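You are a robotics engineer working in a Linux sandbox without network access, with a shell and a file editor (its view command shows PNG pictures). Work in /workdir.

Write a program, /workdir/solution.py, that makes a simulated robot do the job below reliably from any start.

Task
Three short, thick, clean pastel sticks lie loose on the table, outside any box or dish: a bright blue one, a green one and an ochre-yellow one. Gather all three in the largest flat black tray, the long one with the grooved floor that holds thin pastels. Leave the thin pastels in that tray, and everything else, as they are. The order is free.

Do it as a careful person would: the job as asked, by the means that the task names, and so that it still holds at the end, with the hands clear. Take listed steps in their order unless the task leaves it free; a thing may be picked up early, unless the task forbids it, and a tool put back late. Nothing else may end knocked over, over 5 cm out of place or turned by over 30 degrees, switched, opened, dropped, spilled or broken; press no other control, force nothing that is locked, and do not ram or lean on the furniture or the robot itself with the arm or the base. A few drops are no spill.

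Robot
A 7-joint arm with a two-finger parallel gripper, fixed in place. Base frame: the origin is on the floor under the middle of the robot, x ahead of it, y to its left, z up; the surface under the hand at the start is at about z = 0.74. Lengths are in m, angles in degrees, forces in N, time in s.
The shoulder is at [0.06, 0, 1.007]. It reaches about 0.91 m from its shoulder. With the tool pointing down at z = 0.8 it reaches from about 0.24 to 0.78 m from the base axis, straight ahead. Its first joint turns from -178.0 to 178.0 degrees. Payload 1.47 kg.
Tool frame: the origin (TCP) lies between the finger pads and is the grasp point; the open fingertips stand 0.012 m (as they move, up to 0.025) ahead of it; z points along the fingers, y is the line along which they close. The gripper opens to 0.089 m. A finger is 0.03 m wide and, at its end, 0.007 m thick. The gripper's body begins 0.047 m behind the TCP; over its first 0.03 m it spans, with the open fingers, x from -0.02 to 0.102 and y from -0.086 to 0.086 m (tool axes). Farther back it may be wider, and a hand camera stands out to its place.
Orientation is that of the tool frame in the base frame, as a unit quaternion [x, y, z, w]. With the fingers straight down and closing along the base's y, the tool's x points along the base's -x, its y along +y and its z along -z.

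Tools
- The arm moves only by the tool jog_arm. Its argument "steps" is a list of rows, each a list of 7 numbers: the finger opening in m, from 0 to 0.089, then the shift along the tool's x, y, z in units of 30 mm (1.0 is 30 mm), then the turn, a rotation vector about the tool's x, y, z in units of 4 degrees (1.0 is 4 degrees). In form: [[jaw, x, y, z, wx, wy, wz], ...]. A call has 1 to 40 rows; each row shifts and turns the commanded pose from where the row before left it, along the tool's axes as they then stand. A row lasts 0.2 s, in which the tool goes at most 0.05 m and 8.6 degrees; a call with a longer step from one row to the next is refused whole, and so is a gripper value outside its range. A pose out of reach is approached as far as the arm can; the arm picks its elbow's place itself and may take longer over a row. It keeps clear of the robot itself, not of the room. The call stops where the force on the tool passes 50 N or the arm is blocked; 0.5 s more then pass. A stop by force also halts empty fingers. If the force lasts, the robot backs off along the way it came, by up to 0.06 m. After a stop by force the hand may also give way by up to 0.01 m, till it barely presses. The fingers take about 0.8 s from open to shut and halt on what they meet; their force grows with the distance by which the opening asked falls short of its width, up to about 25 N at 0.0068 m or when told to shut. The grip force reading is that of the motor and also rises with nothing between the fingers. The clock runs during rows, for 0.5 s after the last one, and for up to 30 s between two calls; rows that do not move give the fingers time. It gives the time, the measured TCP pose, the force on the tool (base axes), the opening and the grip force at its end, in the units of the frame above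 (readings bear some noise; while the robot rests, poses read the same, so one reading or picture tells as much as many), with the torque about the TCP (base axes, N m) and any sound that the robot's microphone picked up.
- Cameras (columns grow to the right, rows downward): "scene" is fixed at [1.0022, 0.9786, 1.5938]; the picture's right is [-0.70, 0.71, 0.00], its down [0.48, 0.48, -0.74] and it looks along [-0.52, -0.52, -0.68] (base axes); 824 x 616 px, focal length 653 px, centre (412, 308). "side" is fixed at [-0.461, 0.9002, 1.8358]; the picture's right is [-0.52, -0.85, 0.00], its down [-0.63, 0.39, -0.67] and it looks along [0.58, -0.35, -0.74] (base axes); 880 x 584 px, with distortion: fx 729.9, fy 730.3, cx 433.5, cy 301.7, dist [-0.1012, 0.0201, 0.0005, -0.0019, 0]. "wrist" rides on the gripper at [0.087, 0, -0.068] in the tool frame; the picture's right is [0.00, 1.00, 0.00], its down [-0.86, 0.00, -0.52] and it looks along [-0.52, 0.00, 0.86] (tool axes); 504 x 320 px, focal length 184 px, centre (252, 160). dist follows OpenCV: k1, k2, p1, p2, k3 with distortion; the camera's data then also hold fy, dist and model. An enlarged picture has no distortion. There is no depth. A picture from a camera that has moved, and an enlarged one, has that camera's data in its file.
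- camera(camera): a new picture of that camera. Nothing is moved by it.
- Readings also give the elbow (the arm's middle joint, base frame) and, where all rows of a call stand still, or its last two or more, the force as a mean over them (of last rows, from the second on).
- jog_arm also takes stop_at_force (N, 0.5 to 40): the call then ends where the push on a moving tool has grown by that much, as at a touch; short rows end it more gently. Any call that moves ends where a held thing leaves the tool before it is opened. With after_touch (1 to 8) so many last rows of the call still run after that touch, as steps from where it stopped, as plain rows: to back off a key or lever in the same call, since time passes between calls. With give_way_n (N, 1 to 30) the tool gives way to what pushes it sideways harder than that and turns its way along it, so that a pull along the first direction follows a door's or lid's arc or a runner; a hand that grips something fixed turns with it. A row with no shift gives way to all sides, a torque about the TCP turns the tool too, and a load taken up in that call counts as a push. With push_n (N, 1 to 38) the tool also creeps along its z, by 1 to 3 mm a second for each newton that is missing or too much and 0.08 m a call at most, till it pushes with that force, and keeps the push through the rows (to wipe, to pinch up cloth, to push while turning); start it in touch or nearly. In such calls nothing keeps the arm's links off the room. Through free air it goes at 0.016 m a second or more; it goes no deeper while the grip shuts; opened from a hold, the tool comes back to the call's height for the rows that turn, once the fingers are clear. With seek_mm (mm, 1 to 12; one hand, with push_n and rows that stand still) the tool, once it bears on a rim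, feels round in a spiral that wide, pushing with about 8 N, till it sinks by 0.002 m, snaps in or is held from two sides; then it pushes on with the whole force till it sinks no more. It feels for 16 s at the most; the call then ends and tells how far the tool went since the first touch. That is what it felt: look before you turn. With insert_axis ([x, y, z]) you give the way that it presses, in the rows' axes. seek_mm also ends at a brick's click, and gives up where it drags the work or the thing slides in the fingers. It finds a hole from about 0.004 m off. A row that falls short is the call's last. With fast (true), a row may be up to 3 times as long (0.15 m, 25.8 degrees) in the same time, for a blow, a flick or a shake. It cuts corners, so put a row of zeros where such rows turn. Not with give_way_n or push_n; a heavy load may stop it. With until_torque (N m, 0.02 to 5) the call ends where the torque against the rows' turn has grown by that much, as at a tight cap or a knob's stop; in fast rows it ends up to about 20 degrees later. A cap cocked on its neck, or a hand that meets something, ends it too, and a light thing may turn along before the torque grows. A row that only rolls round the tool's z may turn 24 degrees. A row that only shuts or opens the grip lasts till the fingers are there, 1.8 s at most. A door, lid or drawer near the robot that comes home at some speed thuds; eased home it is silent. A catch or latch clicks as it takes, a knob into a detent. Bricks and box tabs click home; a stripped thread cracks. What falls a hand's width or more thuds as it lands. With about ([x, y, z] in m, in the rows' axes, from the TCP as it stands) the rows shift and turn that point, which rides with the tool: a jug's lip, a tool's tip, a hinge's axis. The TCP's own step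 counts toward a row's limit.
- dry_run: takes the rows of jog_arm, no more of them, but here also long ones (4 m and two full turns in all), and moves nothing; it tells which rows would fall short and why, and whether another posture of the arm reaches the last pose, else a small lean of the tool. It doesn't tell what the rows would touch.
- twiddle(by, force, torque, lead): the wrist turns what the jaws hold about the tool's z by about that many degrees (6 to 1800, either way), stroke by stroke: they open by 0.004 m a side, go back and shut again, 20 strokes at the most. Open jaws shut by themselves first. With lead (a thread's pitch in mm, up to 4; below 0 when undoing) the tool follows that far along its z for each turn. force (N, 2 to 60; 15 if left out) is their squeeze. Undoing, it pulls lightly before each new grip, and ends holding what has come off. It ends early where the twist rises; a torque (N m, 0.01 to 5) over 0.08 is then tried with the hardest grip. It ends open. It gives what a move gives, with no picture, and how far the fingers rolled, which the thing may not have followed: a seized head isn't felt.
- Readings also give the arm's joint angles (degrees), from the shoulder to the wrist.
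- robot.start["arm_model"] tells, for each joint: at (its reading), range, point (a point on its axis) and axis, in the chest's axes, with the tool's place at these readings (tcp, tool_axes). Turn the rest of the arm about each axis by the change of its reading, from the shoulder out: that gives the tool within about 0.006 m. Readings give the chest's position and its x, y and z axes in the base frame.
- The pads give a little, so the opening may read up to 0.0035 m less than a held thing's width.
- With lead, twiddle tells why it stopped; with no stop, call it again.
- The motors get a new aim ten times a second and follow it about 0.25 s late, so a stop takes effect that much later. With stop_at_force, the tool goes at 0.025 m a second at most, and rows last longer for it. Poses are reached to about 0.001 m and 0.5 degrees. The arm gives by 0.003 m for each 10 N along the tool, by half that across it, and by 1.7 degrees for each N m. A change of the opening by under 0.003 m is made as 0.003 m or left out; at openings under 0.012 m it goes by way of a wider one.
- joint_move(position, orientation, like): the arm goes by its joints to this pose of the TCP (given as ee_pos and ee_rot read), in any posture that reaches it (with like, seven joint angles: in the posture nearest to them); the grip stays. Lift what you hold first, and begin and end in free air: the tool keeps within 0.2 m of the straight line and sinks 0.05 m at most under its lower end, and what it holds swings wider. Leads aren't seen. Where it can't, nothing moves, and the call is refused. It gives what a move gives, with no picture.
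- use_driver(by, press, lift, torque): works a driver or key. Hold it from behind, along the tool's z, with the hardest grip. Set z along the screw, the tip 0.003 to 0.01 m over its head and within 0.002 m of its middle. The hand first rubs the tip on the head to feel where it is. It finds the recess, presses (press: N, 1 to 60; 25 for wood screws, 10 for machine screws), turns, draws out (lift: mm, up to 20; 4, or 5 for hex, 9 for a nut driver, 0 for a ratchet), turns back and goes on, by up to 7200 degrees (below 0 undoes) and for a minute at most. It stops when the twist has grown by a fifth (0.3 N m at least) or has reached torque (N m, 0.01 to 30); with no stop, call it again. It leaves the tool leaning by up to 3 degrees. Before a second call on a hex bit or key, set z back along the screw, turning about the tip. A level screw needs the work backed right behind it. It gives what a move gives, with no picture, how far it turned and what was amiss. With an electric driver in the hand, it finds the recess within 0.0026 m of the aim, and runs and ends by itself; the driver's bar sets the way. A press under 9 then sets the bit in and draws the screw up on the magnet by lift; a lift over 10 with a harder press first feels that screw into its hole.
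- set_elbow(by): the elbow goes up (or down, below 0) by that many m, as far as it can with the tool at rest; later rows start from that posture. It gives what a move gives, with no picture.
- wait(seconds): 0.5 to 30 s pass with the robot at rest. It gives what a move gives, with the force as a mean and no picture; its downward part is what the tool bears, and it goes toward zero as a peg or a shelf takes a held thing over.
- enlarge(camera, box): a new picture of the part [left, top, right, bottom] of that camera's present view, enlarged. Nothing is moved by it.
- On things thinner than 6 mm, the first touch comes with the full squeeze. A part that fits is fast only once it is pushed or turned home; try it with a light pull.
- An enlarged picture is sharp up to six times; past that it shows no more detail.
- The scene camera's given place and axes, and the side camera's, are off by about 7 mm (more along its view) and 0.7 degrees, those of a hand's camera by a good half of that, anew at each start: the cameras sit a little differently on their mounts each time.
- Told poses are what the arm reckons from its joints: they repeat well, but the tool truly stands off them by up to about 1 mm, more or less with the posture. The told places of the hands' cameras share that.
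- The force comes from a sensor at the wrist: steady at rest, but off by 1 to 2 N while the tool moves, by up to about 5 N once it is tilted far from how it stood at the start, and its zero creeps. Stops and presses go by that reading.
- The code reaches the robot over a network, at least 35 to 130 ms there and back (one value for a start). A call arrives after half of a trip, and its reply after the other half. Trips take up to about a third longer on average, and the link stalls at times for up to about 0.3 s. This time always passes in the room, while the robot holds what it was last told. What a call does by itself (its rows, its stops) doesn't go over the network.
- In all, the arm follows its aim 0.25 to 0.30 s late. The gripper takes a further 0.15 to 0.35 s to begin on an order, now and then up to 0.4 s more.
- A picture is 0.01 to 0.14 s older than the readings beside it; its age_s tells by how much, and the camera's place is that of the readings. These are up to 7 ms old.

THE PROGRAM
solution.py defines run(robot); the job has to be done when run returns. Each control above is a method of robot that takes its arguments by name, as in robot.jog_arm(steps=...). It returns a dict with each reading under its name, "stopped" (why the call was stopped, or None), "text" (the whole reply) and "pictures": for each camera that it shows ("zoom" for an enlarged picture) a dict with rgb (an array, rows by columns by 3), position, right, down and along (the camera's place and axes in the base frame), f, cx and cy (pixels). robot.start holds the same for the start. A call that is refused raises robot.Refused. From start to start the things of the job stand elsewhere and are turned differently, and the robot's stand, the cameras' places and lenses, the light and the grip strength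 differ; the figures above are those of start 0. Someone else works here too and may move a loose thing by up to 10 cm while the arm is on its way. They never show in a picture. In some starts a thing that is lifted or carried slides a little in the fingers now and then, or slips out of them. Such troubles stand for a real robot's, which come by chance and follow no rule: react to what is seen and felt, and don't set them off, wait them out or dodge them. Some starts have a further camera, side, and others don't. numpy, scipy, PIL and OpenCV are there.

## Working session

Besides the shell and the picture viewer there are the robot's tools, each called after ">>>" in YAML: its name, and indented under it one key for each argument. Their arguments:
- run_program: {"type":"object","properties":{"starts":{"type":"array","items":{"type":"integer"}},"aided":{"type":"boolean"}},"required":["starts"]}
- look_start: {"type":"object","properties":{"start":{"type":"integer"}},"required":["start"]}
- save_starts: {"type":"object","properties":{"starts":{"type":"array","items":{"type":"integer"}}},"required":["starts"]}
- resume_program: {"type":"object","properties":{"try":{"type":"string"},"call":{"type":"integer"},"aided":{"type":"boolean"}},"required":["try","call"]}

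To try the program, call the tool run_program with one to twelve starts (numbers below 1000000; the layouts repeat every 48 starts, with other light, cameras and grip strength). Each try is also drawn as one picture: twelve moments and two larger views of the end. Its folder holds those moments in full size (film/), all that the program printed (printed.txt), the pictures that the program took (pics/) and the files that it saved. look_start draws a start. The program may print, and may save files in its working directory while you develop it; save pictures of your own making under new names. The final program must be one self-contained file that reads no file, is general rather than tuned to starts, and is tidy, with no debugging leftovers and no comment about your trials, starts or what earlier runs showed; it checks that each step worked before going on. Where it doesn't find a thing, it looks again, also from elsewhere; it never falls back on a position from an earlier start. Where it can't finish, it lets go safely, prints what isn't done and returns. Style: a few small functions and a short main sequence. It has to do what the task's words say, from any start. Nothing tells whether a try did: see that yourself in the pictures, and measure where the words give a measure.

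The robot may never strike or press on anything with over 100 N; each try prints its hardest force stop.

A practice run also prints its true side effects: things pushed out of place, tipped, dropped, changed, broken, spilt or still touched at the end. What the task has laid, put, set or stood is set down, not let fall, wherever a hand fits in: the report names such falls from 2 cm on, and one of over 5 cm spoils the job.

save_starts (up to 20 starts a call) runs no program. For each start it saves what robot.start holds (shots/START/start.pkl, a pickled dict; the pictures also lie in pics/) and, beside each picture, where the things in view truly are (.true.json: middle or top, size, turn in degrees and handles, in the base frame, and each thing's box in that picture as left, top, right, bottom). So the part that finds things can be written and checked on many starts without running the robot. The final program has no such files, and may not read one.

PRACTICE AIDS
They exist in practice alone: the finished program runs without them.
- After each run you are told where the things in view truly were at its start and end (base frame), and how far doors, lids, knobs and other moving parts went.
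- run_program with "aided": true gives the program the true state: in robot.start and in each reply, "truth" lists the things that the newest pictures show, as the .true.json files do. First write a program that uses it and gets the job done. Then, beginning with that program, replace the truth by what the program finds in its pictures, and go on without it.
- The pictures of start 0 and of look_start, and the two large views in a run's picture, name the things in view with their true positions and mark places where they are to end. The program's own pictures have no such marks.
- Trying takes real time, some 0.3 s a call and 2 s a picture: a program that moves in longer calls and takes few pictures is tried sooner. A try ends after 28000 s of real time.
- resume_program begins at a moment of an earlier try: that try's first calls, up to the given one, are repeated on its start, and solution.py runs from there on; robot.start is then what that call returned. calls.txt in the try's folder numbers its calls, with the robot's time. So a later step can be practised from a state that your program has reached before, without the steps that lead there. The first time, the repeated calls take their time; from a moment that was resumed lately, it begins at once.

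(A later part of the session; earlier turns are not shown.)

View /workdir/view/a.png

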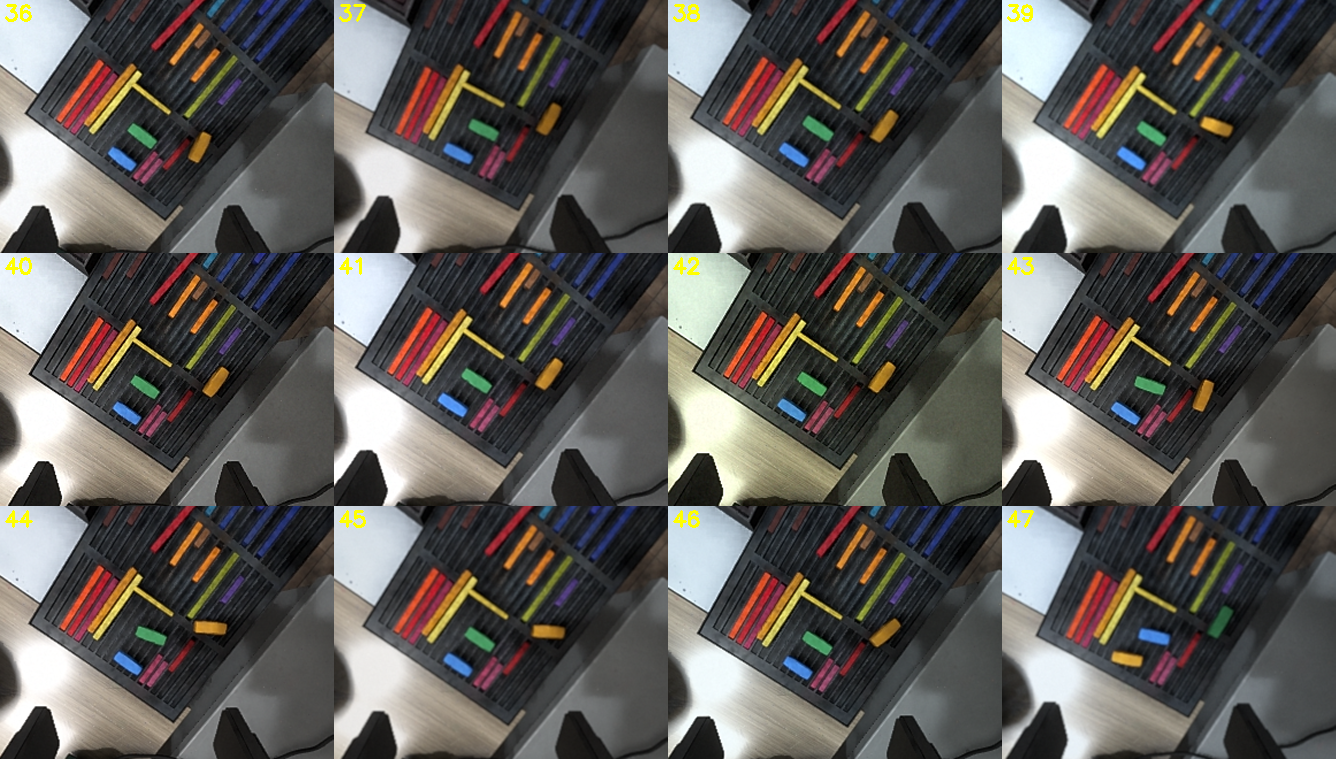

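```bash
cd /workdir && cmp solution.py v7_final.py && echo same && python -m py_compile solution.py && wc -l solution.py && grep -nE "open\(|pickle|truth|DEBUG|imwrite|imread" solution.py; ls runs | tail -3
```

```text
same
801 solution.py
017_start45
017_start46
017_start47
```

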